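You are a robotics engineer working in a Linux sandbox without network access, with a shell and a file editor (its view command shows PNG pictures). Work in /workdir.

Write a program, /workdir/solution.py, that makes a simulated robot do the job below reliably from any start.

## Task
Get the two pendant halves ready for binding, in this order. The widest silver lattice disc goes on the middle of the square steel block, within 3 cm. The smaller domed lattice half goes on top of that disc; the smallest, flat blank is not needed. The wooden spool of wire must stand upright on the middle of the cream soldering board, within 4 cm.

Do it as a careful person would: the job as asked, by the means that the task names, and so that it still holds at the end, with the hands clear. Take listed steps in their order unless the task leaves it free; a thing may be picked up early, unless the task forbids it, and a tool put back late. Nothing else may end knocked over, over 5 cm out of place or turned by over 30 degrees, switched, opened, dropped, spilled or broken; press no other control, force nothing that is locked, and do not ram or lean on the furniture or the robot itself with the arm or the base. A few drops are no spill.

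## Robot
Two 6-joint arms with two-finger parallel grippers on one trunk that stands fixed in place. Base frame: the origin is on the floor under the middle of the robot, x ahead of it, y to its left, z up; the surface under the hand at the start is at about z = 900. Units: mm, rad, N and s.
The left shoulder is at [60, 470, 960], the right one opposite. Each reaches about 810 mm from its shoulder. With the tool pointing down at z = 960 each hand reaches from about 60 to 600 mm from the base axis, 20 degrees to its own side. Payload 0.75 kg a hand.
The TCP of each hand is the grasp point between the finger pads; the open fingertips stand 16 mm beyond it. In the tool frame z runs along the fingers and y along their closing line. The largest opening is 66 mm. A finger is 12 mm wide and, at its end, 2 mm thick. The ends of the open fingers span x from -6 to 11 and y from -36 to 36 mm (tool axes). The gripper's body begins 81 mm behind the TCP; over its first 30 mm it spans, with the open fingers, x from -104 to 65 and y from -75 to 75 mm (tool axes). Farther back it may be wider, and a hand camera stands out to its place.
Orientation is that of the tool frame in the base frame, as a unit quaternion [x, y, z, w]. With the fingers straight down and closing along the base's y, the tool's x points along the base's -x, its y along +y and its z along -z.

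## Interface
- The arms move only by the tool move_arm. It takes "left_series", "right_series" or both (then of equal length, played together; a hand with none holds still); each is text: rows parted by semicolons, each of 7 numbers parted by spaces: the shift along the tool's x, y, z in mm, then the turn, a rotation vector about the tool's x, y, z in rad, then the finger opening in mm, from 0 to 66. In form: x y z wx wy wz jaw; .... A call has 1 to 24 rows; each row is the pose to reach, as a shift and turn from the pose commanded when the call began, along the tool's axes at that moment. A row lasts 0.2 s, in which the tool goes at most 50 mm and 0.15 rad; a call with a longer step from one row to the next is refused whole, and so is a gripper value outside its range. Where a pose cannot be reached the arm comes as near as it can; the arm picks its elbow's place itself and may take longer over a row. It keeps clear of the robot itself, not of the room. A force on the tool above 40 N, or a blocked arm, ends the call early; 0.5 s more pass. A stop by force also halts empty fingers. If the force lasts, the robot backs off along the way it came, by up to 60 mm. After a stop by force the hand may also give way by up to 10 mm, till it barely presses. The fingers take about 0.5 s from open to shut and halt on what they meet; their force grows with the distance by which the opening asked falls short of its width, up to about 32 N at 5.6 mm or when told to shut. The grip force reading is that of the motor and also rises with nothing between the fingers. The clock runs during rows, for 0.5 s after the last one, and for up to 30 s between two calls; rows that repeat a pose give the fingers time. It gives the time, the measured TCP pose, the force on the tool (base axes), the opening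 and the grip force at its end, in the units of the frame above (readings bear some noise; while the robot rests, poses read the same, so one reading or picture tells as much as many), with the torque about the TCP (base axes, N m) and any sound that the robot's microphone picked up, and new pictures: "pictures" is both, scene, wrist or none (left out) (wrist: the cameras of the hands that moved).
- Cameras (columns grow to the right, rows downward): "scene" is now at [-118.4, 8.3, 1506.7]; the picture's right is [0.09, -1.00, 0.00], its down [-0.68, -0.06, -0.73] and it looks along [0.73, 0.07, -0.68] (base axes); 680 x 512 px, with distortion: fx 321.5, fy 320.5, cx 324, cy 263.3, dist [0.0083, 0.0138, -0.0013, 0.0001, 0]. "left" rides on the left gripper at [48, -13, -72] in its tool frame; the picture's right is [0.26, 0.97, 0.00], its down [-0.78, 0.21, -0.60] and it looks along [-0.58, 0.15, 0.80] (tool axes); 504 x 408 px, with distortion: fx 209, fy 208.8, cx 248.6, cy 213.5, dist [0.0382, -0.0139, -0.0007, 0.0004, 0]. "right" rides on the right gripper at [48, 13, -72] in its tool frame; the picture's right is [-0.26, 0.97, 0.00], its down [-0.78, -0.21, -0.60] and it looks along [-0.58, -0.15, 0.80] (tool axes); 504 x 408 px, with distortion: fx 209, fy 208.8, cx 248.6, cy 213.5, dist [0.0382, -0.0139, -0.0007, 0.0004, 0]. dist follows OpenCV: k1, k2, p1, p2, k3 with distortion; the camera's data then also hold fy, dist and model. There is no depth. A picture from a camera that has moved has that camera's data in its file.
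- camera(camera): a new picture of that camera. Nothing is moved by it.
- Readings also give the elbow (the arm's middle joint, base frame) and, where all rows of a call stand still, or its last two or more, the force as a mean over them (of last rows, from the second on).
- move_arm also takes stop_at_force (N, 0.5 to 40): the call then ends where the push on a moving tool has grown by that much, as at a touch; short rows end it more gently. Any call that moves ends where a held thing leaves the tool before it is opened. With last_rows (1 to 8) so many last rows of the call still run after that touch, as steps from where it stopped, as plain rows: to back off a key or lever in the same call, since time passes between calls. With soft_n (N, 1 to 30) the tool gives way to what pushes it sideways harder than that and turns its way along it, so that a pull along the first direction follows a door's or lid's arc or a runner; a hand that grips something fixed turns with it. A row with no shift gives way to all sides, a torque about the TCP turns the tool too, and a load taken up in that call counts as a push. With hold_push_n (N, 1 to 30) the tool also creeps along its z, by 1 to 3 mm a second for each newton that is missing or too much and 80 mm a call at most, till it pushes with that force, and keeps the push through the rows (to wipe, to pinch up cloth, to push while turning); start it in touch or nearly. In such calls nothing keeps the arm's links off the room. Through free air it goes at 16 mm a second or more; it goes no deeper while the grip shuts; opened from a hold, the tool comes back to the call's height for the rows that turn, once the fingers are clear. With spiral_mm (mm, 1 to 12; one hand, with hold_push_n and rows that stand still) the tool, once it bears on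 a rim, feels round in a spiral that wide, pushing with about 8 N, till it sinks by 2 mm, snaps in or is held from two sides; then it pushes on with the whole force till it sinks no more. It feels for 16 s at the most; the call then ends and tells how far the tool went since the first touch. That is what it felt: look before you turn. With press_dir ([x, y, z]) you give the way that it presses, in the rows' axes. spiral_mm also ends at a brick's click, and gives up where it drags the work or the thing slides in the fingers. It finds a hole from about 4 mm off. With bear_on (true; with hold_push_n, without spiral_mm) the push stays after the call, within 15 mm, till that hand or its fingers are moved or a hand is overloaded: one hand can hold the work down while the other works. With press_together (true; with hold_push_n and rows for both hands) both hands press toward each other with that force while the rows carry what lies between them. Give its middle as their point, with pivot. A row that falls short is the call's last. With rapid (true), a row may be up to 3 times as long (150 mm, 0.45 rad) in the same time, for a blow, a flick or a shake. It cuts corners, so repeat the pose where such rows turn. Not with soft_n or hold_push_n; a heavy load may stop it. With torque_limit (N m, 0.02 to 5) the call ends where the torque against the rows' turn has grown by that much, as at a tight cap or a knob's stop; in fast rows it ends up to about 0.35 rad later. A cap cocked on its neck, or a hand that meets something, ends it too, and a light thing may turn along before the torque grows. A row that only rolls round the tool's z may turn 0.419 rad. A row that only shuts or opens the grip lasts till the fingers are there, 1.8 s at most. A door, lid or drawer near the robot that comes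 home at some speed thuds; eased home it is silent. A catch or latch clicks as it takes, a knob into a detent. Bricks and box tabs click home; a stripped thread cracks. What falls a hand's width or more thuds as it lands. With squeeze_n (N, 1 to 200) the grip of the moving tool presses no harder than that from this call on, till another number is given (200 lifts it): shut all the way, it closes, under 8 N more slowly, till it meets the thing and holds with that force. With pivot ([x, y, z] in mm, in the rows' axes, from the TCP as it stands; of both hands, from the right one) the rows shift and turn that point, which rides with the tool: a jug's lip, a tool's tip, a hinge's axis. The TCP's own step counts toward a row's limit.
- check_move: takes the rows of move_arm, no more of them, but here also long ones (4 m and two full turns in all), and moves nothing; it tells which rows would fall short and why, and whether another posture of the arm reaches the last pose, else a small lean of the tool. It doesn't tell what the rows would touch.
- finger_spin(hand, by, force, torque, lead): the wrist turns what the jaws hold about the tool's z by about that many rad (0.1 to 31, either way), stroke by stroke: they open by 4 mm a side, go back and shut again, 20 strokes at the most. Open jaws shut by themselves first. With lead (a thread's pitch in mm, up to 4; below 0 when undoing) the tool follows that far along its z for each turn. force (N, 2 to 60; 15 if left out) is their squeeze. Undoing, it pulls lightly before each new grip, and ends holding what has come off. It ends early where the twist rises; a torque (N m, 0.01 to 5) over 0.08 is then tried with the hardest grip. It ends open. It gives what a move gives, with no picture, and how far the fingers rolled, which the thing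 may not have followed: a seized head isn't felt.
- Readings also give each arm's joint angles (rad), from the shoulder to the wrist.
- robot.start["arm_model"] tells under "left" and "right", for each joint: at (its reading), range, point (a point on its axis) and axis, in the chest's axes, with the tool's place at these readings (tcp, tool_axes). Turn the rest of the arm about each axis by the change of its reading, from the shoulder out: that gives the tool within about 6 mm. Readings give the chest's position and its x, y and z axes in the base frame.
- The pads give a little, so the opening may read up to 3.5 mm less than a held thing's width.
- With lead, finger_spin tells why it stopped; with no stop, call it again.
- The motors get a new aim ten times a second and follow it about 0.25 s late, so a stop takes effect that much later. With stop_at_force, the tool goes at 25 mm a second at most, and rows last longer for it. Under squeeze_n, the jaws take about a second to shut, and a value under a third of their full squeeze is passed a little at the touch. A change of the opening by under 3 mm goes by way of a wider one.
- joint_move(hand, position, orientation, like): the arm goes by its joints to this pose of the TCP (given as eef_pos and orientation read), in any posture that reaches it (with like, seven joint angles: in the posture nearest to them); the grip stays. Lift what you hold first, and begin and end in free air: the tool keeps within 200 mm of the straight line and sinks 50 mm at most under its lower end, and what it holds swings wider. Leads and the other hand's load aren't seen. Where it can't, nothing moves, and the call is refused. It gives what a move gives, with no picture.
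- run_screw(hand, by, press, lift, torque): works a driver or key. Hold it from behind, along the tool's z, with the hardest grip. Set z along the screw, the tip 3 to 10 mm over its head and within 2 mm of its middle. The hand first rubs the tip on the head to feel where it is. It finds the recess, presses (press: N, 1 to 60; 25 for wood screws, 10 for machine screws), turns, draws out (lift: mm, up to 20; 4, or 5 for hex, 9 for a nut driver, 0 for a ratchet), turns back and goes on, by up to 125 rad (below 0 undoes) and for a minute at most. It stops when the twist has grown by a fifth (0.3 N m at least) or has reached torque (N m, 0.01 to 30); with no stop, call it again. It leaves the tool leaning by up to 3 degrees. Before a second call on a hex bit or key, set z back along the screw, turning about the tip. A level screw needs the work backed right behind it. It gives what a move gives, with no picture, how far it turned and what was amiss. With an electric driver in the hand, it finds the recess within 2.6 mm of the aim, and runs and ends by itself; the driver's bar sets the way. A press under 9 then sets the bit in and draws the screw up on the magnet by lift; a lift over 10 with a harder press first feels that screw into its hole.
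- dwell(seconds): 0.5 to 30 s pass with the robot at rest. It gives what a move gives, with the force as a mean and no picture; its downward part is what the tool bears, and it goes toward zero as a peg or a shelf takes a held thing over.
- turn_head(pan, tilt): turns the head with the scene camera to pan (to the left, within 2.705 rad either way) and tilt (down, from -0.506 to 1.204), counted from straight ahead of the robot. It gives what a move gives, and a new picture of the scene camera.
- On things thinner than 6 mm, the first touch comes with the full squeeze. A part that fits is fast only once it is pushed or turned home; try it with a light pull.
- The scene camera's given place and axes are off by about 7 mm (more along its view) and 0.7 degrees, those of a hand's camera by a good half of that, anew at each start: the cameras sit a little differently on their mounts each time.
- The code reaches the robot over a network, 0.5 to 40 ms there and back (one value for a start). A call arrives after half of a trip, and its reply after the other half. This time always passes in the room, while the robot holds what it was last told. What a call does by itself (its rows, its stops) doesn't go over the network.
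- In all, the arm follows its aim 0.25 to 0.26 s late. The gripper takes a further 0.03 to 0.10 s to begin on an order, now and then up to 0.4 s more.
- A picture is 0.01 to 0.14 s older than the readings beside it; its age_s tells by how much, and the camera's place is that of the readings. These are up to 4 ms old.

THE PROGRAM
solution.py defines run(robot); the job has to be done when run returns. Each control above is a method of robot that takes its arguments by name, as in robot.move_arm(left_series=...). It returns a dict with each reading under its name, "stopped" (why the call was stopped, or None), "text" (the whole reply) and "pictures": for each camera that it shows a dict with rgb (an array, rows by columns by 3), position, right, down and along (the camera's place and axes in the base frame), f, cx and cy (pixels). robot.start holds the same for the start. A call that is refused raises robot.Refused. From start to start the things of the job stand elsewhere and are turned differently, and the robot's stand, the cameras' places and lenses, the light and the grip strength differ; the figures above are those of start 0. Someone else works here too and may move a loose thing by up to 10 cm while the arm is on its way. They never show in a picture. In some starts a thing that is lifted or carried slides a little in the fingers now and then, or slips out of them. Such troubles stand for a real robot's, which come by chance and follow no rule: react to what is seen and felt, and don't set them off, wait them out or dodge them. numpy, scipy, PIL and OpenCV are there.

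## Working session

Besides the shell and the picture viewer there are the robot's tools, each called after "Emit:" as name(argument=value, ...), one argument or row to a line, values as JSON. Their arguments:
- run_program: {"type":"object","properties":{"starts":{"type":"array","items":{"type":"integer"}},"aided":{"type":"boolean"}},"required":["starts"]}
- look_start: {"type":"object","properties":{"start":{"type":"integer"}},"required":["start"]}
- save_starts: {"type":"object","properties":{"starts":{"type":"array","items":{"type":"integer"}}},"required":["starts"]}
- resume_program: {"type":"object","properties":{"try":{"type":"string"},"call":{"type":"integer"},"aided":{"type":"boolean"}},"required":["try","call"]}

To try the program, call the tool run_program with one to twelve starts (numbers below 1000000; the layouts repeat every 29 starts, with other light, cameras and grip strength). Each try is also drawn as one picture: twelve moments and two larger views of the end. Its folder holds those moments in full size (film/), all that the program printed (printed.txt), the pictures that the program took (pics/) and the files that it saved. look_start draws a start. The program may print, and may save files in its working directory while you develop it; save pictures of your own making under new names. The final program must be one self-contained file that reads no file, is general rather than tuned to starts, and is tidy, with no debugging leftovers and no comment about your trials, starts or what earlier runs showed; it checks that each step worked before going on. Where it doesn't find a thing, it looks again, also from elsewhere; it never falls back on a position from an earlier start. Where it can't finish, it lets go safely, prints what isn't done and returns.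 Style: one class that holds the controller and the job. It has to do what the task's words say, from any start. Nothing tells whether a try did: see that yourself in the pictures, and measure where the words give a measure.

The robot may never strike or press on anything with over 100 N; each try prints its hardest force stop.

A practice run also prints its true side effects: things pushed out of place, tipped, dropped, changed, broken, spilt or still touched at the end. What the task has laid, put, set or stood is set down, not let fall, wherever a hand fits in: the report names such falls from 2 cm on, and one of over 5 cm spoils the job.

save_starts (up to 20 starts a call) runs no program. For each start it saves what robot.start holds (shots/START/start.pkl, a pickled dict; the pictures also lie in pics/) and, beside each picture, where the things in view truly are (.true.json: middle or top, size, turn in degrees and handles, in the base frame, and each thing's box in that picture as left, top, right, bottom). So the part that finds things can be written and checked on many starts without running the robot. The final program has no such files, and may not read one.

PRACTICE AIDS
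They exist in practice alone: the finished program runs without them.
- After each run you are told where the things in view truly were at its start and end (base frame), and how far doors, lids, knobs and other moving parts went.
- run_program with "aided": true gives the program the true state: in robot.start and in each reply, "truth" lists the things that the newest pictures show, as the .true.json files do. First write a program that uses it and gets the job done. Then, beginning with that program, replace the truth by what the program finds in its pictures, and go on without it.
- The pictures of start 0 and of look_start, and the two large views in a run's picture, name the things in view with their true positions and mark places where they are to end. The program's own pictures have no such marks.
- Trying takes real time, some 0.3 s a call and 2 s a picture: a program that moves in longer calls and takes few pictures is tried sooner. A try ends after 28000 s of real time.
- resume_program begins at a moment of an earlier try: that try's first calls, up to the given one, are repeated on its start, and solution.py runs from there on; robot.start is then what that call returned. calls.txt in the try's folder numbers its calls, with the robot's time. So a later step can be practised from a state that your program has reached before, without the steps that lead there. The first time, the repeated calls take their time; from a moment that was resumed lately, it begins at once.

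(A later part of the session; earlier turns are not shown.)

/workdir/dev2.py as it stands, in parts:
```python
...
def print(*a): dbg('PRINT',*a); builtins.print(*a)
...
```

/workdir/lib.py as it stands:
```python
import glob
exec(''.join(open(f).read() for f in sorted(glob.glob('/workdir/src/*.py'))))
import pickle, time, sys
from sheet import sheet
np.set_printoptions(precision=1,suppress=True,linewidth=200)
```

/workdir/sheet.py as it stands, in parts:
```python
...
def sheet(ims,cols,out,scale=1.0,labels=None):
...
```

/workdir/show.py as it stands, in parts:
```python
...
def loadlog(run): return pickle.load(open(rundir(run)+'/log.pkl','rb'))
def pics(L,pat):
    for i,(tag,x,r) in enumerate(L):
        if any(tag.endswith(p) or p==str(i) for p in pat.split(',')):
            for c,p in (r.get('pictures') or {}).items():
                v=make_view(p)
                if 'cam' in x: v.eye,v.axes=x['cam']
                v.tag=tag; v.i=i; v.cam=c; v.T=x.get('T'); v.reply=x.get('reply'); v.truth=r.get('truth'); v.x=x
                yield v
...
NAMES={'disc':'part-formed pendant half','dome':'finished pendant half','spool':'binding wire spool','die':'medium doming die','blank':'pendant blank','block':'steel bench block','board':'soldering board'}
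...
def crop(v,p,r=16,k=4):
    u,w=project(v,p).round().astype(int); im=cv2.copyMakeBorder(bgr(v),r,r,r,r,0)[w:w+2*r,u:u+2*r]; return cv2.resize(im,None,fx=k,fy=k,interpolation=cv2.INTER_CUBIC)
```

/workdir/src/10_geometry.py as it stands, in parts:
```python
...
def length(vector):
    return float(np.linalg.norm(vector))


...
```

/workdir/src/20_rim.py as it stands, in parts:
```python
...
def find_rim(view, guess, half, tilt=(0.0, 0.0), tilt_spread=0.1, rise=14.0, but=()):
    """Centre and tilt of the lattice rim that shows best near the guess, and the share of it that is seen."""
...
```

Emit:
run_program(
  starts=[13,19,24,25,26,27,28,7],
  aided=true,
)

```text
start 13: the program ran to its end; ended at 192 s after 98 calls; force stops 0; side effects: none; picture: runs/012_start13/film.png
truly, at the start (base frame, mm): part-formed pendant half middle [250.0, 157.0, 902.0], turned -26.0 degrees; steel bench block top [498.0, 144.0, 920.0], turned 156.0 degrees; finished pendant half middle [326.0, 108.0, 904.0], turned -44.0 degrees; binding wire spool middle [564.0, -65.0, 925.0], turned -145.0 degrees; soldering board top [342.0, -76.0, 914.0], turned 78.0 degrees; soldering board middle [342.0, -76.0, 907.0], turned 80.0 degrees; steel bench block middle [498.0, 144.0, 910.0], turned 162.0 degrees; silver ring middle [481.0, -263.0, 906.0], turned -90.0 degrees; silver ring middle [473.0, -287.0, 906.0], turned -90.0 degrees; silver ring middle [505.0, -263.0, 906.0], turned -90.0 degrees; parts dish middle [493.0, -280.0, 909.0], turned -90.0 degrees; silver ring middle [493.0, -301.0, 906.0], turned -90.0 degrees; silver ring middle [513.0, -287.0, 906.0], turned -90.0 degrees; hand file middle [568.0, -275.0, 911.0], turned -86.0 degrees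; medium doming die middle [560.0, 320.0, 926.0], turned -90.0 degrees; pendant blank middle [503.0, -390.0, 901.0], turned -90.0 degrees
truly, at the end (base frame, mm): part-formed pendant half middle [500.0, 143.0, 922.0], turned -46.0 degrees; steel bench block top [498.0, 144.0, 920.0], turned 156.0 degrees; finished pendant half middle [475.0, 162.0, 925.0], turned -28.0 degrees; binding wire spool middle [564.0, -65.0, 925.0], turned -145.0 degrees; soldering board top [342.0, -76.0, 914.0], turned 78.0 degrees; gas knob middle [498.0, -510.0, 1056.0], turned to 0.0 degrees (shut 0.0, open 90.0); nail brush middle [512.0, -750.0, 917.0], turned -90.0 degrees; spark button middle [489.0, -484.0, 1025.0], slid to -0.0 (shut 0.0, open 5.0); smallest ball punch middle [560.0, 724.0, 950.0], turned -90.0 degrees; butane torch middle [504.0, -526.0, 972.0], turned -70.0 degrees; slim ball punch middle [560.0, 672.0, 951.0], turned -90.0 degrees; smaller ball punch middle [560.0, 620.0, 952.0], turned -90.0 degrees; small ball punch middle [560.0, 568.0, 953.0], turned -90.0 degrees; punch rack middle [560.0, 620.0, 920.0], turned -90.0 degrees; medium ball punch middle [560.0, 516.0, 955.0], turned -90.0 degrees
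truly, parts that move: spark button slides from 0 (shut) to 5 (open) mm: -0 at the start, -0 to -0 on the way, -0 at the end; gas knob turns from 0 (shut) to 90 (open) degrees: 0 at the start, 0 to 0 on the way, 0 at the end; chain-nose pliers handle turns from 0 (shut) to 28 (open) degrees: 0 at the start, 0 to 0 on the way, 0 at the end
The disc is 3 mm from the middle of the block.
mode dome 32
Trouble: dropped.
Trouble: looking for the dome at [514. 153.] showed nothing.
Trouble: looking for the dome at [491. 176.] showed nothing.
Trouble: looking for the dome at [503. 141.] showed nothing.
Trouble: looking for the dome at [ 506. -374.] showed blank.
Trouble: looking for the dome at [494. 175.] showed nothing.
Trouble: looking for the dome at [ 494. -368.] showed blank.
Not done: placing the dome

start 19: the program ran to its end; ended at 136 s after 95 calls; force stops 0; side effects: none; picture: runs/012_start19/film.png
truly, at the start (base frame, mm): part-formed pendant half middle [247.0, 268.0, 902.0], turned -86.0 degrees; steel bench block top [494.0, 85.0, 920.0], turned -135.0 degrees; finished pendant half middle [264.0, 21.0, 904.0], turned 146.0 degrees; binding wire spool middle [562.0, -27.0, 925.0], turned -177.0 degrees; soldering board top [333.0, -158.0, 914.0], turned -103.0 degrees; soldering board middle [333.0, -158.0, 907.0], turned -101.0 degrees; steel bench block middle [494.0, 85.0, 910.0], turned -129.0 degrees; silver ring middle [448.0, -313.0, 906.0], turned -90.0 degrees; silver ring middle [440.0, -337.0, 906.0], turned -90.0 degrees; silver ring middle [472.0, -313.0, 906.0], turned -90.0 degrees; medium doming die middle [560.0, 270.0, 926.0], turned -90.0 degrees; parts dish middle [460.0, -330.0, 909.0], turned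 -90.0 degrees; hand file middle [535.0, -325.0, 911.0], turned -86.0 degrees
truly, at the end (base frame, mm): part-formed pendant half middle [495.0, 81.0, 922.0], turned -64.0 degrees; steel bench block top [494.0, 85.0, 920.0], turned -135.0 degrees; finished pendant half middle [495.0, 78.0, 926.0], turned 171.0 degrees; binding wire spool middle [562.0, -27.0, 925.0], turned -177.0 degrees; soldering board top [333.0, -158.0, 914.0], turned -103.0 degrees; gas knob middle [465.0, -560.0, 1056.0], turned to 0.0 degrees (shut 0.0, open 90.0); spark button middle [456.0, -534.0, 1025.0], slid to -0.0 (shut 0.0, open 5.0); butane torch middle [471.0, -576.0, 972.0], turned -70.0 degrees; nail brush middle [512.0, -800.0, 917.0], turned -90.0 degrees; smallest ball punch middle [560.0, 674.0, 950.0], turned -90.0 degrees; slim ball punch middle [560.0, 622.0, 951.0], turned -90.0 degrees; smaller ball punch middle [560.0, 570.0, 952.0], turned -90.0 degrees; punch rack middle [560.0, 570.0, 920.0], turned -90.0 degrees; small ball punch middle [560.0, 518.0, 953.0], turned -90.0 degrees; pendant blank middle [470.0, -440.0, 901.0], turned -90.0 degrees
truly, parts that move: gas knob turns from 0 (shut) to 90 (open) degrees: 0 at the start, 0 to 0 on the way, 0 at the end; spark button slides from 0 (shut) to 5 (open) mm: -0 at the start, -0 to -0 on the way, -0 at the end; chain-nose pliers handle turns from 0 (shut) to 28 (open) degrees: 0 at the start, 0 to 0 on the way, 0 at the end
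mode disc 52
Trouble: dropped.
The disc is 6 mm from the middle of the block.
The dome is 10 mm from the middle of the block.
The job is done.

start 24: the program ran to its end; ended at 191 s after 97 calls; force stops 0; side effects: none; picture: runs/012_start24/film.png
truly, at the start (base frame, mm): part-formed pendant half middle [411.0, 320.0, 902.0], turned 68.0 degrees; steel bench block top [566.0, 192.0, 920.0], turned 122.0 degrees; finished pendant half middle [302.0, 168.0, 904.0], turned 26.0 degrees; binding wire spool middle [497.0, 1.0, 925.0], turned 162.0 degrees; soldering board top [319.0, 25.0, 914.0], turned 25.0 degrees; soldering board middle [319.0, 25.0, 907.0], turned 27.0 degrees; medium doming die middle [560.0, 370.0, 926.0], turned -90.0 degrees; silver ring middle [485.0, -213.0, 906.0], turned -90.0 degrees; medium ball punch middle [560.0, 566.0, 955.0], turned -90.0 degrees; steel bench block middle [566.0, 192.0, 910.0], turned 128.0 degrees; silver ring middle [477.0, -237.0, 906.0], turned -90.0 degrees; silver ring middle [509.0, -213.0, 906.0], turned -90.0 degrees; parts dish middle [497.0, -230.0, 909.0], turned -90.0 degrees; silver ring middle [517.0, -237.0, 906.0], turned -90.0 degrees; hand file middle [572.0, -225.0, 911.0], turned -86.0 degrees; small ball punch middle [560.0, 618.0, 953.0], turned -90.0 degrees
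truly, at the end (base frame, mm): part-formed pendant half middle [568.0, 189.0, 922.0], turned 67.0 degrees; steel bench block top [565.0, 191.0, 920.0], turned 122.0 degrees; finished pendant half middle [543.0, 200.0, 927.0], turned 46.0 degrees; binding wire spool middle [497.0, 1.0, 925.0], turned 162.0 degrees; soldering board top [319.0, 25.0, 914.0], turned 25.0 degrees; nail brush middle [512.0, -700.0, 917.0], turned -90.0 degrees; slim ball punch middle [560.0, 722.0, 951.0], turned -90.0 degrees; gas knob middle [502.0, -460.0, 1056.0], turned to 0.0 degrees (shut 0.0, open 90.0); smaller ball punch middle [560.0, 670.0, 952.0], turned -90.0 degrees; small ball punch middle [560.0, 618.0, 953.0], turned -90.0 degrees; spark button middle [493.0, -434.0, 1025.0], slid to -0.0 (shut 0.0, open 5.0); punch rack middle [560.0, 670.0, 920.0], turned -90.0 degrees; medium ball punch middle [560.0, 566.0, 955.0], turned -90.0 degrees; butane torch middle [508.0, -476.0, 972.0], turned -70.0 degrees
truly, parts that move: gas knob turns from 0 (shut) to 90 (open) degrees: 0 at the start, 0 to 0 on the way, 0 at the end; spark button slides from 0 (shut) to 5 (open) mm: -0 at the start, -0 to -0 on the way, -0 at the end; chain-nose pliers handle turns from 0 (shut) to 28 (open) degrees: 0 at the start, 0 to 0 on the way, 0 at the end
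The disc is 4 mm from the middle of the block.
mode dome 18
Trouble: dropped.
Trouble: looking for the dome at [ 518. -352.] showed blank.
Trouble: looking for the dome at [565. 212.] showed nothing.
Trouble: looking for the dome at [560. 179.] showed blank.
Trouble: looking for the dome at [579. 180.] showed nothing.
Trouble: looking for the dome at [ 518. -352.] showed blank.
Trouble: looking for the dome at [567. 214.] showed nothing.
Not done: placing the dome

start 25: the program ran to its end; ended at 174 s after 79 calls; force stops 0; side effects: none; picture: runs/012_start25/film.png
truly, at the start (base frame, mm): part-formed pendant half middle [469.0, 105.0, 902.0], turned 93.0 degrees; steel bench block top [587.0, 90.0, 920.0], turned 154.0 degrees; finished pendant half middle [332.0, 92.0, 904.0], turned -179.0 degrees; binding wire spool middle [583.0, -88.0, 925.0], turned 138.0 degrees; soldering board top [370.0, -131.0, 914.0], turned -159.0 degrees; soldering board middle [370.0, -131.0, 907.0], turned -157.0 degrees; steel bench block middle [587.0, 90.0, 910.0], turned 160.0 degrees; silver ring middle [593.0, -230.0, 906.0], turned -90.0 degrees; silver ring middle [585.0, -254.0, 906.0], turned -90.0 degrees; parts dish middle [605.0, -247.0, 909.0], turned -90.0 degrees; silver ring middle [617.0, -230.0, 906.0], turned -90.0 degrees; silver ring middle [605.0, -268.0, 906.0], turned -90.0 degrees; silver ring middle [625.0, -253.0, 906.0], turned -90.0 degrees; medium doming die middle [610.0, 320.0, 926.0], turned -90.0 degrees
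truly, at the end (base frame, mm): part-formed pendant half middle [549.0, 117.0, 922.0], turned 99.0 degrees; steel bench block top [587.0, 90.0, 920.0], turned 154.0 degrees; finished pendant half middle [317.0, 24.0, 904.0], turned -178.0 degrees; binding wire spool middle [583.0, -88.0, 925.0], turned 138.0 degrees; soldering board top [370.0, -131.0, 914.0], turned -159.0 degrees; nail brush middle [562.0, -750.0, 917.0], turned -90.0 degrees; smallest ball punch middle [610.0, 724.0, 950.0], turned -90.0 degrees; slim ball punch middle [610.0, 672.0, 951.0], turned -90.0 degrees; smaller ball punch middle [610.0, 620.0, 952.0], turned -90.0 degrees
truly, parts that move: chain-nose pliers handle turns from 0 (shut) to 28 (open) degrees: 0 at the start, 0 to 0 on the way, 0 at the end; spark button slides from 0 (shut) to 5 (open) mm: -0 at the start, -0 to 0.7 on the way, -0 at the end; gas knob turns from 0 (shut) to 90 (open) degrees: 0 at the start, 0 to 0 on the way, 0 at the end
mode disc 46
Trouble: dropped.
Trouble: looking for the disc at [330.  98.] showed dome.
Trouble: looking for the disc at [314.  26.] showed dome.
Trouble: looking for the disc at [567. 121.] showed nothing.
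Trouble: looking for the disc at [ 600. -354.] showed blank.
Trouble: looking for the disc at [316.  28.] showed dome.
Trouble: looking for the disc at [561. 115.] showed nothing.
Trouble: looking for the disc at [ 608. -358.] showed blank.
Not done: placing the disc, placing the dome

start 26: the program ran to its end; ended at 193 s after 101 calls; force stops 0; side effects: pendant tipped; picture: runs/012_start26/film.png
truly, at the start (base frame, mm): part-formed pendant half middle [385.0, 296.0, 902.0], turned 103.0 degrees; steel bench block top [536.0, 179.0, 920.0], turned -56.0 degrees; finished pendant half middle [332.0, 99.0, 904.0], turned 53.0 degrees; binding wire spool middle [605.0, -66.0, 925.0], turned -41.0 degrees; soldering board top [301.0, -183.0, 914.0], turned -82.0 degrees; soldering board middle [301.0, -183.0, 907.0], turned -80.0 degrees; steel bench block middle [536.0, 179.0, 910.0], turned -50.0 degrees; medium doming die middle [560.0, 320.0, 926.0], turned -90.0 degrees; silver ring middle [470.0, -287.0, 906.0], turned -90.0 degrees; parts dish middle [490.0, -280.0, 909.0], turned -90.0 degrees; hand file middle [565.0, -275.0, 911.0], turned -86.0 degrees; medium ball punch middle [560.0, 516.0, 955.0], turned -90.0 degrees; pendant blank middle [500.0, -390.0, 901.0], turned -90.0 degrees
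truly, at the end (base frame, mm): part-formed pendant half middle [534.0, 178.0, 922.0], turned 97.0 degrees; steel bench block top [536.0, 179.0, 920.0], turned -56.0 degrees; finished pendant half middle [468.0, 242.0, 904.0], turned -39.0 degrees; binding wire spool middle [605.0, -66.0, 925.0], turned -41.0 degrees; soldering board top [301.0, -183.0, 914.0], turned -82.0 degrees; gas knob middle [495.0, -510.0, 1056.0], turned to 0.0 degrees (shut 0.0, open 90.0); nail brush middle [512.0, -750.0, 917.0], turned -90.0 degrees; spark button middle [486.0, -484.0, 1025.0], slid to -0.0 (shut 0.0, open 5.0); smallest ball punch middle [560.0, 724.0, 950.0], turned -90.0 degrees; slim ball punch middle [560.0, 672.0, 951.0], turned -90.0 degrees; butane torch middle [501.0, -526.0, 972.0], turned -70.0 degrees; smaller ball punch middle [560.0, 620.0, 952.0], turned -90.0 degrees; small ball punch middle [560.0, 568.0, 953.0], turned -90.0 degrees; punch rack middle [560.0, 620.0, 920.0], turned -90.0 degrees; medium ball punch middle [560.0, 516.0, 955.0], turned -90.0 degrees
truly, parts that move: gas knob turns from 0 (shut) to 90 (open) degrees: 0 at the start, 0 to 0 on the way, 0 at the end; spark button slides from 0 (shut) to 5 (open) mm: -0 at the start, -0 to -0 on the way, -0 at the end; chain-nose pliers handle turns from 0 (shut) to 28 (open) degrees: 0 at the start, 0 to 0 on the way, 0 at the end; sweeps drawer slides from 0 (shut) to 260 (open) mm: 0 at the start, 0 to 0 on the way, 0 at the end
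The disc is 1 mm from the middle of the block.
Trouble: the dome is no longer under the hand.
mode dome 52
Trouble: dropped.
Trouble: looking for the dome at [480. 256.] showed nothing.
Trouble: looking for the dome at [555. 200.] showed nothing.
Trouble: looking for the dome at [569. 209.] showed nothing.
Trouble: looking for the dome at [ 510. -382.] showed blank.
Trouble: looking for the dome at [482. 256.] showed nothing.
Not done: placing the dome

start 27: the program ran to its end; ended at 192 s after 101 calls; force stops 0; side effects: none; picture: runs/012_start27/film.png
truly, at the start (base frame, mm): part-formed pendant half middle [368.0, 298.0, 902.0], turned 170.0 degrees; steel bench block top [517.0, 162.0, 920.0], turned -101.0 degrees; finished pendant half middle [267.0, 83.0, 904.0], turned 149.0 degrees; binding wire spool middle [564.0, 43.0, 925.0], turned -61.0 degrees; soldering board top [363.0, -75.0, 914.0], turned -65.0 degrees; gas knob middle [516.0, -510.0, 1056.0], turned to 0.0 degrees (shut 0.0, open 90.0); spark button middle [507.0, -484.0, 1025.0], slid to -0.0 (shut 0.0, open 5.0); steel bench block middle [517.0, 162.0, 910.0], turned -95.0 degrees; butane torch middle [522.0, -526.0, 972.0], turned -70.0 degrees; medium doming die middle [560.0, 320.0, 926.0], turned -90.0 degrees; pendant blank middle [521.0, -390.0, 901.0], turned -90.0 degrees; silver ring middle [491.0, -287.0, 906.0], turned -90.0 degrees; silver ring middle [511.0, -301.0, 906.0], turned -90.0 degrees; medium ball punch middle [560.0, 516.0, 955.0], turned -90.0 degrees; soldering board middle [363.0, -75.0, 907.0], turned -63.0 degrees; parts dish middle [511.0, -280.0, 909.0], turned -90.0 degrees
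truly, at the end (base frame, mm): part-formed pendant half middle [518.0, 160.0, 922.0], turned 161.0 degrees; steel bench block top [517.0, 162.0, 920.0], turned -100.0 degrees; finished pendant half middle [471.0, 194.0, 924.0], turned 172.0 degrees; binding wire spool middle [564.0, 43.0, 925.0], turned -61.0 degrees; soldering board top [363.0, -75.0, 914.0], turned -65.0 degrees; nail brush middle [512.0, -750.0, 917.0], turned -90.0 degrees; gas knob middle [516.0, -510.0, 1056.0], turned to 0.0 degrees (shut 0.0, open 90.0); spark button middle [507.0, -484.0, 1025.0], slid to -0.0 (shut 0.0, open 5.0); smaller ball punch middle [560.0, 620.0, 952.0], turned -90.0 degrees; butane torch middle [522.0, -526.0, 972.0], turned -70.0 degrees; small ball punch middle [560.0, 568.0, 953.0], turned -90.0 degrees; punch rack middle [560.0, 620.0, 920.0], turned -90.0 degrees; medium ball punch middle [560.0, 516.0, 955.0], turned -90.0 degrees
truly, parts that move: gas knob turns from 0 (shut) to 90 (open) degrees: 0 at the start, 0 to 0 on the way, 0 at the end; spark button slides from 0 (shut) to 5 (open) mm: -0 at the start, -0 to -0 on the way, -0 at the end; chain-nose pliers handle turns from 0 (shut) to 28 (open) degrees: 0 at the start, 0 to 0 on the way, 0 at the end
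The disc is 3 mm from the middle of the block.
mode dome 52
Trouble: dropped.
Trouble: looking for the dome at [510. 181.] showed nothing.
Trouble: looking for the dome at [541. 160.] showed nothing.
Trouble: looking for the dome at [ 538. -408.] showed blank.
Trouble: looking for the dome at [511. 181.] showed nothing.
Trouble: looking for the dome at [539. 161.] showed nothing.
Trouble: looking for the dome at [ 542. -404.] showed blank.
Not done: placing the dome

start 28: the program ran to its end; ended at 245 s after 175 calls; force stops 0; side effects: none; picture: runs/012_start28/film.png
truly, at the start (base frame, mm): part-formed pendant half middle [434.0, 67.0, 902.0], turned 10.0 degrees; steel bench block top [535.0, -12.0, 920.0], turned -15.0 degrees; finished pendant half middle [258.0, 19.0, 904.0], turned -16.0 degrees; binding wire spool middle [547.0, -150.0, 925.0], turned -89.0 degrees; soldering board top [338.0, -195.0, 914.0], turned 6.0 degrees; soldering board middle [338.0, -195.0, 907.0], turned 8.0 degrees; steel bench block middle [535.0, -12.0, 910.0], turned -9.0 degrees; silver ring middle [543.0, -346.0, 906.0], turned -90.0 degrees; silver ring middle [535.0, -370.0, 906.0], turned -90.0 degrees; parts dish middle [555.0, -363.0, 909.0], turned -90.0 degrees; silver ring middle [567.0, -346.0, 906.0], turned -90.0 degrees; silver ring middle [555.0, -384.0, 906.0], turned -90.0 degrees; silver ring middle [575.0, -369.0, 906.0], turned -90.0 degrees; medium doming die middle [560.0, 270.0, 926.0], turned -90.0 degrees; hand file middle [630.0, -358.0, 911.0], turned -86.0 degrees; pendant blank middle [565.0, -473.0, 901.0], turned -90.0 degrees
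truly, at the end (base frame, mm): part-formed pendant half middle [536.0, -8.0, 922.0], turned 8.0 degrees; steel bench block top [535.0, -12.0, 920.0], turned -15.0 degrees; finished pendant half middle [534.0, -11.0, 926.0], turned -53.0 degrees; binding wire spool middle [547.0, -150.0, 925.0], turned -89.0 degrees; soldering board top [338.0, -195.0, 914.0], turned 6.0 degrees; nail brush middle [512.0, -800.0, 917.0], turned -90.0 degrees; gas knob middle [560.0, -593.0, 1056.0], turned to 0.0 degrees (shut 0.0, open 90.0); spark button middle [551.0, -567.0, 1025.0], slid to -0.0 (shut 0.0, open 5.0); smallest ball punch middle [560.0, 674.0, 950.0], turned -90.0 degrees; slim ball punch middle [560.0, 622.0, 951.0], turned -90.0 degrees; butane torch middle [566.0, -609.0, 972.0], turned -70.0 degrees; smaller ball punch middle [560.0, 570.0, 952.0], turned -90.0 degrees; punch rack middle [560.0, 570.0, 920.0], turned -90.0 degrees; small ball punch middle [560.0, 518.0, 953.0], turned -90.0 degrees
truly, parts that move: spark button slides from 0 (shut) to 5 (open) mm: -0 at the start, -0 to -0 on the way, -0 at the end; gas knob turns from 0 (shut) to 90 (open) degrees: 0 at the start, 0 to 0 on the way, 0 at the end; chain-nose pliers handle turns from 0 (shut) to 28 (open) degrees: 0 at the start, 0 to 0 on the way, 0 at the end
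Trouble: looking for the disc at [256.  22.] showed dome.
The disc is 3 mm from the middle of the block.
mode dome 52
Trouble: dropped.
Trouble: the disc does not show on the block.
Trouble: looking for the dome at [530. -18.] showed nothing.
The dome is 5 mm from the middle of the block.
The job is done.

start 7: the program ran to its end; ended at 193 s after 100 calls; force stops 1, the hardest at 43 N; side effects: none; picture: runs/012_start7/film.png
truly, at the start (base frame, mm): part-formed pendant half middle [465.0, 176.0, 902.0], turned -13.0 degrees; steel bench block top [604.0, 162.0, 920.0], turned -115.0 degrees; finished pendant half middle [373.0, 176.0, 904.0], turned 17.0 degrees; binding wire spool middle [636.0, 29.0, 925.0], turned 16.0 degrees; soldering board top [358.0, -80.0, 914.0], turned -23.0 degrees; soldering board middle [358.0, -80.0, 907.0], turned -21.0 degrees; medium doming die middle [610.0, 320.0, 926.0], turned -90.0 degrees; steel bench block middle [604.0, 162.0, 910.0], turned -109.0 degrees; silver ring middle [593.0, -232.0, 906.0], turned -90.0 degrees; silver ring middle [585.0, -256.0, 906.0], turned -90.0 degrees; parts dish middle [605.0, -249.0, 909.0], turned -90.0 degrees; silver ring middle [617.0, -232.0, 906.0], turned -90.0 degrees; silver ring middle [605.0, -270.0, 906.0], turned -90.0 degrees; small ball punch middle [610.0, 568.0, 953.0], turned -90.0 degrees; silver ring middle [625.0, -255.0, 906.0], turned -90.0 degrees
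truly, at the end (base frame, mm): part-formed pendant half middle [603.0, 163.0, 922.0], turned -7.0 degrees; steel bench block top [604.0, 162.0, 920.0], turned -115.0 degrees; finished pendant half middle [580.0, 176.0, 927.0], turned 32.0 degrees; binding wire spool middle [636.0, 29.0, 925.0], turned 16.0 degrees; soldering board top [358.0, -80.0, 914.0], turned -23.0 degrees; nail brush middle [562.0, -750.0, 917.0], turned -90.0 degrees; smallest ball punch middle [610.0, 724.0, 950.0], turned -90.0 degrees; slim ball punch middle [610.0, 672.0, 951.0], turned -90.0 degrees; smaller ball punch middle [610.0, 620.0, 952.0], turned -90.0 degrees
truly, parts that move: chain-nose pliers handle turns from 0 (shut) to 28 (open) degrees: 0 at the start, 0 to 0 on the way, 0 at the end; spark button slides from 0 (shut) to 5 (open) mm: -0 at the start, -0 to -0 on the way, -0 at the end; gas knob turns from 0 (shut) to 90 (open) degrees: 0 at the start, 0 to 0 on the way, 0 at the end
The disc is 1 mm from the middle of the block.
mode dome 26
Trouble: dropped.
Trouble: looking for the dome at [605. 150.] showed nothing.
Trouble: looking for the dome at [590. 183.] showed nothing.
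Trouble: looking for the dome at [ 606. -358.] showed blank.
Trouble: looking for the dome at [607. 152.] showed disc.
Trouble: looking for the dome at [591. 184.] showed nothing.
Trouble: stopped in row 9 (right hand): the force on the tool passed its limit at 43 N (the readings are from after the stop); the commanded pose is now the measured one.
Not done: placing the dome
```

```bash
cd /workdir && tail -22 runs/012_start7/debug.txt | grep -v find_slab | sed 's/  */ /g' | cut -c1-120 | head -9; cat > t29.py <<'E'
from show import *
ims=[];lab=[]
for r,who in (('12:13','dome'),('12:24','dome'),('12:7','dome'),('12:25','disc'),('12:26','dome'),('12:27','dome')):
    L=loadlog(r); k=[i for i,(t,x,_) in enumerate(L) if 'dropped' in t][-1]
    V=[v for v in pics(L,'examine_half/look_down_on') if v.i>k]
    for v in V:
        t=v.T[NAMES[who]]; p=np.array(t['centre'])
        if length((v.eye-p)[:2])<130: break
    s=find_rim(v,p,50); print(r,v.i,p,t['tilt'],s.centre,np.degrees(s.tilt),round(s.seen,2))
    ims.append(crop(v,p,56,3)); lab.append(f'{r} {v.i}')
sheet(ims,3,'v/a.png',1.0,labels=lab)
E
python3 t29.py
```

```text
 * find_rim [583. 199.9 932.4] tilt [ 3.4 -4.1] seen 0.29 score 0.00
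PRINT Trouble: looking for the dome at [591. 184.] showed nothing.
 92 survey/park/follow l [ 215.5 715. 1117.9] F [-6.5, -9.0, -9.7] 66.1
 * read_scene S[626 26 900]+-2.5 S[696 562 900]--1.1 S[ 718 -230 900]--1.1 Y[610 30 900]--1.9 Y[ 708 -312 900]--1.6 Y[ 7
 * plan_grip None
 * plan_grip dome left cost - lean 0.45 head -0.64 -0.78
 * plan_grip dome right cost - lean 0.95 head 1.02 0.96
 94 examine_half/look_down_on/follow r [ 580.8 -378.9 1014.1] F [-23.8, -1.3, -8.3] 66.1
 95 picture
12:13 64 [475. 162. 925.] 6 [473.7 188.4 920.5] [-1.  -0.8] 0.25
12:24 70 [543. 200. 927.] 21 [518.4 189.8 934.4] [3.6 7.5] 0.21
12:7 64 [580. 176. 927.] 22 [586.4 195.7 918.6] [2.4 4.1] 0.34
12:25 42 [549. 117. 922.] 0 [540.9 120.6 932.8] [-2.  4.] 0.77
12:26 74 [468. 242. 904.] 180 [462.9 239.8 901.8] [-1.5 -0.4] 0.78
12:27 64 [471. 194. 924.] 0 [472.2 196.  933.7] [-6.5  5.5] 0.77
```

View /workdir/v/a.png

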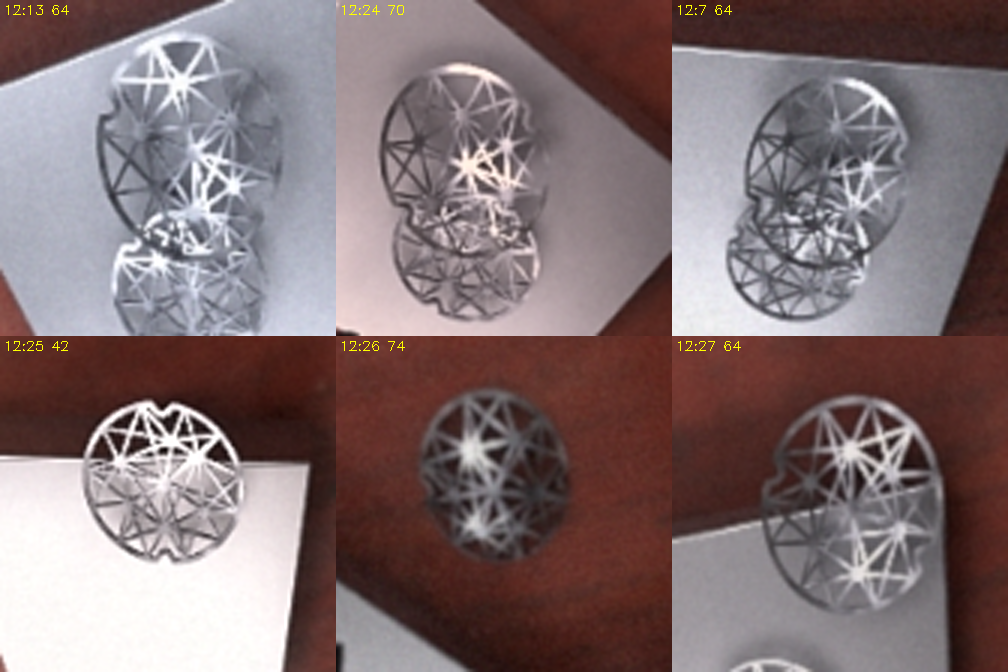

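```bash
cd /workdir && wc -l src/*.py && cat src/00_head.py src/10_geometry.py src/12_arm.py
```

```text
   46 src/00_head.py
  103 src/10_geometry.py
  208 src/12_arm.py
   37 src/15_fingers.py
   78 src/18_outline.py
   47 src/20_rim.py
   48 src/22_slab.py
   83 src/24_spool.py
   87 src/30_scene.py
  469 src/50_control.py
    4 src/90_run.py
 1210 total
"""Stack the two pendant halves on the steel block and stand the wire spool on the soldering board."""
from itertools import cycle, product
from types import SimpleNamespace

import cv2
import numpy as np
from scipy import ndimage
from scipy.optimize import least_squares
from scipy.spatial.transform import Rotation

UP = np.array([0.0, 0.0, 1.0])
HANDS = ("left", "right")

# The steps in their order: the thing, the slab it goes on, and how far from the middle it may be left (mm).
STEPS = {"disc": ("block", 18.0), "dome": ("block", 25.0), "spool": ("board", 25.0)}
ROUNDS = 24
GAZES = ((0.05, 0.8), (0.3, 0.9), (-0.25, 0.9), (0.0, 0.65))        # the head's pan and tilt

# The things, in mm.
BENCH = 900.0
MIDDLE, EXTENT = np.array([490.0, 50.0, BENCH]), (300.0, 520.0)     # the part of the bench that is searched
SLABS = {"block": (100.0, 20.0), "board": (150.0, 14.0)}    # side, height
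RIM_RADIUS = 19.9                   # to the middle of a lattice piece's rim wire
HEIGHTS = {"blank": 2.0, "disc": 5.0, "dome": 8.0}
DEPTHS = {"blank": 0.0, "disc": 3.3, "dome": 6.9}
SPOOL_RADIUS, SPOOL_HEIGHT, FLANGE = 16.5, 50.0, 4.0
WOOD_HUE = 0.15 + 0.17j            # log(red / green) + i log(green / blue)

# The hand, in its tool frame.
TIP = np.array([7.6, 0.0, 17.0])    # between the fingertip corners that are lowest when the hand leans
PAD = np.array([2.7, 0.0, 2.0])
FINGER_OUTLINE = TIP + np.array([[4.9, 7.7, -20.0], [0, 0.7, 0], [-9.8, 0.7, 0], [-15.5, 1.7, -20.0]])
EYE = np.array([48.0, 0.0, -72.0])
WRIST = np.array([0.0, 0.0, -200.0])
OPEN, RIM_OPENING = 66.0, 56.0
SQUEEZE, BEARING = 20.0, 14.0       # N: the grip, and an upward push that friction alone does not give
RAISING_LEAN = 0.95                 # a quarter turn back from it still keeps the hand off the bench
SPOOL_GRIP = 40.0                   # height of the pads above the spool's foot

# The arm: its span from shoulder to wrist, and how far friction lets each joint trail (rad) when it runs
# backward or forward, with the fingertips 300 mm and 700 mm from the shoulder.
SPAN = (165.0, 600.0)
TRAIL_NEAR = np.array([[-3, -11, -11, -3, -5, -3], [3, 14, 4, 3, 7, 3]]) / 1000
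TRAIL_FAR = np.array([[-3, -43, -2, -3, -15, -3], [3, 7, 14, 3, -2, 3]]) / 1000
TRAVEL_HEIGHT = BENCH + 120
MARGIN = 22.0                       # under a carried thing, for the arm's sag


# ---------------------------------------------------------------- geometry

def turn(vector):
    return cv2.Rodrigues(np.asarray(vector, float))[0]


def turn_vector(matrix):
    return Rotation.from_matrix(matrix).as_rotvec()


def length(vector):
    return float(np.linalg.norm(vector))


def at_height(point, z):
    return np.array([point[0], point[1], z], float)


def ahead(heading):
    return np.array([np.cos(heading), np.sin(heading), 0.0])


def attitude(heading, lean, roll=0.0):
    """Tool axes with the fingers leaning from straight down toward the heading."""
    return turn(UP * heading) @ turn([roll, 0, 0]) @ turn([0, -lean, 0]) @ np.diag([-1.0, 1.0, -1.0])


def steps(poses, stride, twist):
    """The way through the poses, cut into steps no longer than stride (mm) and twist (rad)."""
    cut = []
    for (a, a_axes), (b, b_axes) in zip(poses[:-1], poses[1:]):
        swing = turn_vector(b_axes @ a_axes.T)
        count = int(np.ceil(max(length(b - a) / stride, length(swing) / twist, 1)))
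        cut += [(a + (b - a) * k / count, turn(swing * k / count) @ a_axes) for k in range(1, count + 1)]
    return cut


def nearest(poses, pose):
    return int(np.argmin([length(place - pose[0]) + 150 * length(axes - pose[1]) for place, axes in poses]))


def level_grid(centre, half, step, z):
    """Points of a level rectangle; rows run along x and columns along y."""
    hx, hy = np.broadcast_to(half, 2)
    x, y = np.meshgrid(centre[0] + np.arange(-hx, hx + 1e-6, step),
                       centre[1] + np.arange(-hy, hy + 1e-6, step), indexing="ij")
    return np.stack([x, y, np.full_like(x, z)], -1)


def circle(count):
    angle = np.linspace(0, 2 * np.pi, count, endpoint=False)
    return np.c_[np.cos(angle), np.sin(angle), np.zeros(count)]


# ----------------------------------------------------------------- cameras

def make_view(picture):
    axes = np.array([picture["right"], picture["down"], picture["along"]], float).T
    return SimpleNamespace(
        rgb=np.asarray(picture["rgb"], np.float32),
        lens=np.array([[picture["f"], 0, picture["cx"]],
                       [0, picture.get("fy", picture["f"]), picture["cy"]], [0, 0, 1.0]]),
        dist=np.array(picture.get("dist", np.zeros(5)), float),
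        axes=Rotation.from_matrix(axes).as_matrix(),
        eye=np.array(picture["position"], float))


def project(view, points):
    """Pixels of base-frame points; those far outside the field of view land far off the picture."""
    local = (np.asarray(points, float) - view.eye) @ view.axes
    depth = np.maximum(local[..., 2], 1e-3)
    x, y = local[..., 0] / depth, local[..., 1] / depth
    r2 = x * x + y * y
    k1, k2, p1, p2, k3 = view.dist
    gain = 1 + r2 * (k1 + r2 * (k2 + r2 * k3))
    u = view.lens[0, 0] * (x * gain + 2 * p1 * x * y + p2 * (r2 + 2 * x * x)) + view.lens[0, 2]
    v = view.lens[1, 1] * (y * gain + p1 * (r2 + 2 * y * y) + 2 * p2 * x * y) + view.lens[1, 2]
    return np.where((r2 < 3.2)[..., None], np.stack([u, v], -1), -1e4)


def along_sight(view, point, z):
    """The point at this height that the camera sees in line with the given one."""
    return view.eye + (point - view.eye) * (z - view.eye[2]) / (point[2] - view.eye[2])


def pick_pixels(image, pixels):
    pixels = pixels.astype(np.float32)
    return cv2.remap(image, pixels[..., 0], pixels[..., 1], cv2.INTER_LINEAR, borderMode=cv2.BORDER_CONSTANT)


def sample(view, image, points):
    return pick_pixels(image, project(view, points))


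def blur(image, sigma):
    return cv2.GaussianBlur(image, (0, 0), sigma)


def greyness(rgb):
    """About 0.45 on the red bench and 1 on metal."""
    return (0.5 * (rgb[..., 1] + rgb[..., 2]) + 2) / (rgb[..., 0] + 4)


# -------------------------------------------------------------- kinematics

def make_arm(start, hand):
    model = start["arm_model"][hand]
    chest = np.array(start["chest position"], float)
    live = [i for i, axis in enumerate(model["axis"]) if length(axis) > 0.5]
    axes = np.array(model["axis"], float)[live]
    points = np.array(model["point"], float)[live] + chest
    return SimpleNamespace(
        live=live, at=np.array(model["at"], float)[live], points=points, shoulder=points[1],
        axes=axes / np.linalg.norm(axes, axis=1)[:, None], tcp=np.array(model["tcp"], float) + chest,
        tool=Rotation.from_matrix(np.array(model["tool_axes"], float).T).as_matrix())


def forward(arm, angles):
    """TCP, tool axes and Jacobian at these joint angles."""
    rotation, shift, axes, points = np.eye(3), np.zeros(3), [], []
    for axis, point, change in zip(arm.axes, arm.points, angles - arm.at):
        axes.append(rotation @ axis)
        points.append(rotation @ point + shift)
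        step = turn(axis * change)
        shift = shift + rotation @ (point - step @ point)
        rotation = rotation @ step
    tcp = rotation @ arm.tcp + shift
    return tcp, rotation @ arm.tool, np.vstack([np.cross(axes, tcp - np.array(points)).T, np.transpose(axes)])


def inverse(arm, tcp, axes, angles):
    """Joint angles near the given ones for a pose, damped where the wrist is nearly straight."""
    scale = np.array([1, 1, 1, 200, 200, 200.0])
    for _ in range(15):
        now, now_axes, jacobian = forward(arm, angles)
        error = np.r_[tcp - now, turn_vector(axes @ now_axes.T)] * scale
        if length(error) < 0.05:
            break
        jacobian = jacobian * scale[:, None]
        step = np.linalg.solve(jacobian.T @ jacobian + 60 * np.eye(6), jacobian.T @ error)
        angles = angles + step / max(1.0, np.abs(step).max() / 0.2)
    return angles


def trail(arm, tip):
    return TRAIL_NEAR + (TRAIL_FAR - TRAIL_NEAR) * (length((tip - arm.shoulder)[:2]) - 300) / 400


def bearing(arm, point):
    return float(np.arctan2(point[1] - arm.shoulder[1], point[0] - arm.shoulder[0]))


def shoulder_to_wrist(arm, tip, axes):
    return tip + axes @ (WRIST - TIP) - arm.shoulder


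def within_reach(arm, tip, axes):
    """The tip, drawn level toward the shoulder as far as the arm's span demands."""
    wrist = shoulder_to_wrist(arm, tip, axes)
    excess = length(wrist[:2]) - np.sqrt(max(SPAN[1] ** 2 - wrist[2] ** 2, 0))
    return tip - max(excess, 0) * at_height(wrist, 0) / length(wrist[:2])


def comfortable(arm, tip, axes, spare):
    """Whether the arm reaches a pose with some span to spare and with its wrist bent."""
    wrist = shoulder_to_wrist(arm, tip, axes)
    span = length(wrist)
    if not SPAN[0] < span < SPAN[1] - spare or length(wrist[:2]) < 90:
        return False
    pitch = np.arcsin(wrist[2] / span) - np.arccos(span / (SPAN[1] + 6))
    forearm = np.cos(pitch) * at_height(wrist, 0) / length(wrist[:2]) + np.sin(pitch) * UP
    return 0.25 < np.arccos(np.clip(forearm @ axes[:, 2], -1, 1)) < 2.05 and forearm[2] > axes[2, 2]


# --------------------------------------------------------------- clearance

def hand_points(opening):
    """Points on the hand's outside, from its tip along the tool's axes."""
    points = [(x, side * (opening / 2 + y), z)
              for z, front, back, thick in ((17, 7.6, -2.2, 2.5), (-3, 12.5, -9, 9), (-23, 17.5, -16, 16),
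                                            (-50, 25, -28, 28))
              for x in (front, back) for y in (0, thick) for side in (-1, 1)]
    points += [(x, y, z) for x, z in ((57, -63), (66, -78)) for y in (-25, 0, 25)]
    points += [(x, y, -81) for x in (38, -38, -104) for y in (-75, -38, 0, 38, 75)]
    return np.array(points, float) - TIP


def side_gaps(points, posts):
    """Level distances from points to obstacles, which are upright posts: x, y, radius, top."""
    return np.hypot(points[:, None, 0] - posts[:, 0], points[:, None, 1] - posts[:, 1]) - posts[:, 2]


def clearance(points, posts):
    return float(np.maximum(side_gaps(points, posts), points[:, 2:] - posts[:, 3]).min(initial=100.0))


def rise_needed(points, posts):
    """How far points must rise to clear the posts near them."""
    rise = posts[:, 3] + MARGIN - points[:, 2:]
    return float(rise[side_gaps(points, posts) < 16].max(initial=0.0))


def slab_posts(slab):
    cells = level_grid([0, 0], slab.side / 2 - 5, (slab.side - 10) / 9, 0).reshape(-1, 3) @ turn(UP * slab.yaw).T
    return np.c_[slab.centre[:2] + cells[:, :2], np.tile([7.0, slab.centre[2]], (len(cells), 1))]


def round_post(foot, radius, height):
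    return np.array([[foot[0], foot[1], radius, foot[2] + height]])


def inset(slab, points):
    """How far points lie inside a slab's outline, seen from above."""
    return slab.side / 2 - np.abs(((points - slab.centre) @ turn(UP * slab.yaw))[..., :2]).max(-1)


def nearby(point, posts):
    return posts[side_gaps(point[None], posts)[0] < 200]


def free_places(posts):
    places = level_grid([430, 0], (150, 420), 30.0, BENCH).reshape(-1, 3)
    return places[side_gaps(places, posts).min(1) > 42]


def stance_cost(arm, point, hold, axes, opening, posts):
    """How stretched and how hemmed in the arm is with the tool's point `hold` at a point."""
    tip = point + axes @ (TIP - hold)
    if not (comfortable(arm, tip, axes, 8) and comfortable(arm, tip + 35 * UP, axes, 2)):
        return np.inf
    stretch = length(shoulder_to_wrist(arm, tip, axes)) - (SPAN[1] - 50)
    room = clearance(tip + hand_points(opening) @ axes.T, posts)
    return (max(stretch, 0) / 55) ** 2 + (max(16 - room, 0) / 12) ** 2


def best_stance(arm, point, hold, lean, opening, posts):
    """Cost and heading of the best stance at this lean."""
    straight = bearing(arm, point)
    return min((0.5 * abs(swing) + stance_cost(arm, point, hold, attitude(straight + swing, lean), opening, posts),
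                straight + swing) for swing in (0, 0.25, -0.25, 0.5, -0.5, 0.8, -0.8, 1.1, -1.1))


def plan_grip(arms, name, source, target, source_posts, target_posts):
    """The hand, the lean and the headings with which a thing is best taken from source to target, or None."""
    if name == "spool":
        hold, height, opening, leans = PAD, SPOOL_GRIP, OPEN, np.arange(0.6, 1.16, 0.05)
    else:
        hold, height, opening, leans = TIP, 0.0, RIM_OPENING, np.arange(0.45, 0.96, 0.05)
    ends = [(source + height * UP, nearby(source, source_posts)), (target + height * UP, nearby(target, target_posts))]
    least, best = np.inf, None
    for (hand, arm), lean in product(arms.items(), leans):
        (first_cost, heading), (last_cost, last_heading) = (
            best_stance(arm, point, hold, lean, opening, posts) for point, posts in ends)
        cost = first_cost + last_cost + lean + length(source - arm.shoulder) / 2000
        if cost < least:
            least, best = cost, SimpleNamespace(name=name, hand=hand, opening=opening, heading=heading, lean=lean,
                                                roll=0.0, target=target, last_heading=last_heading, tumble=0.0)
    return best


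def plan_lying_grip(arms, spool, footward, posts):
    """A grip across a lying spool, or None. One that leans far toward the spool's foot can stand it up."""
    middle, posts = spool.foot + SPOOL_RADIUS * UP, nearby(spool.foot, posts)
    least, best = np.inf, None
    for (hand, arm), way, skew, lean in product(arms.items(), (spool.axis, -spool.axis), (0, 0.15, -0.15, 0.3, -0.3),
                                                (RAISING_LEAN, 0.8, 0.65, 0.5, 0.3)):
        heading = np.arctan2(way[1], way[0]) + skew
        cost = stance_cost(arm, middle, PAD, attitude(heading, lean), OPEN, posts) + abs(skew) + 0.2 * lean
        cost += 1.2 * (lean < RAISING_LEAN or way @ footward < 0) - 0.2 * way @ ahead(bearing(arm, middle))
        if cost < least:
            least, best = cost, SimpleNamespace(name="spool", hand=hand, opening=OPEN, heading=heading, lean=lean,
                                                roll=0.0)
    return best


def plan_raising(arm, grip, source, toward_foot, posts):
    """Give a lying spool's grip its target: upright where the grip allows it, else lying so that the next does."""
    grip.tumble = np.pi / 2 * (toward_foot and grip.lean == RAISING_LEAN)
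    least = np.inf
    for place in free_places(posts):
        middle, near = place + SPOOL_RADIUS * UP, nearby(place, posts)
        for heading in bearing(arm, place) + np.linspace(-np.pi / 2, np.pi / 2, 9):
            stances = [attitude(heading + leeway, grip.lean - grip.tumble) for leeway in (-0.2, 0.2)]
            if not grip.tumble:
                stances += [attitude(heading + leeway + np.pi * (not toward_foot), RAISING_LEAN)
                            for leeway in (-0.2, 0.2)]
            cost = 3 * sum(stance_cost(arm, middle, PAD, axes, OPEN, near) for axes in stances)
            cost += (length(place - source) + abs(place[1])) / 1000 + 0.1 * abs(heading - grip.heading)
            if cost < least:
                least, grip.target, grip.last_heading = cost, place, heading
    return least < np.inf


def plan_carry(arm, start, end, body, floor, posts):
    """Waypoints from one (tip, axes) to another that keep the body clear, and as near the floor as may be."""
    swing = turn_vector(end[1] @ start[1].T)
    span = at_height(end[0] - start[0], 0)
    shares = np.linspace(0, 1, int(length(span) / 12 + length(swing) / 0.1) + 3)
    across = np.cross(UP, span) / max(length(span), 100.0)
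    ways = []
    for bulge in (0, 35, -35, 70, -70, 110, -110):
        way = [(at_height(start[0] + share * span + bulge * np.sin(np.pi * share) * across, floor),
                turn(share * swing) @ start[1]) for share in shares]
        way = [(tip - (body @ axes[2]).min() * UP, axes) for tip, axes in way]
        rises = ndimage.maximum_filter1d([rise_needed(tip + body @ axes.T, posts) for tip, axes in way], 5)
        way = [(tip + rise * UP, axes) for (tip, axes), rise in zip(way, rises)]
        strain = np.mean([not comfortable(arm, tip, axes, 0) for tip, axes in way])
        ways.append((rises.max() + rises.mean() + 0.1 * abs(bulge) + 500 * strain, way))
    return min(ways, key=lambda option: option[0])[1] + [end]
```

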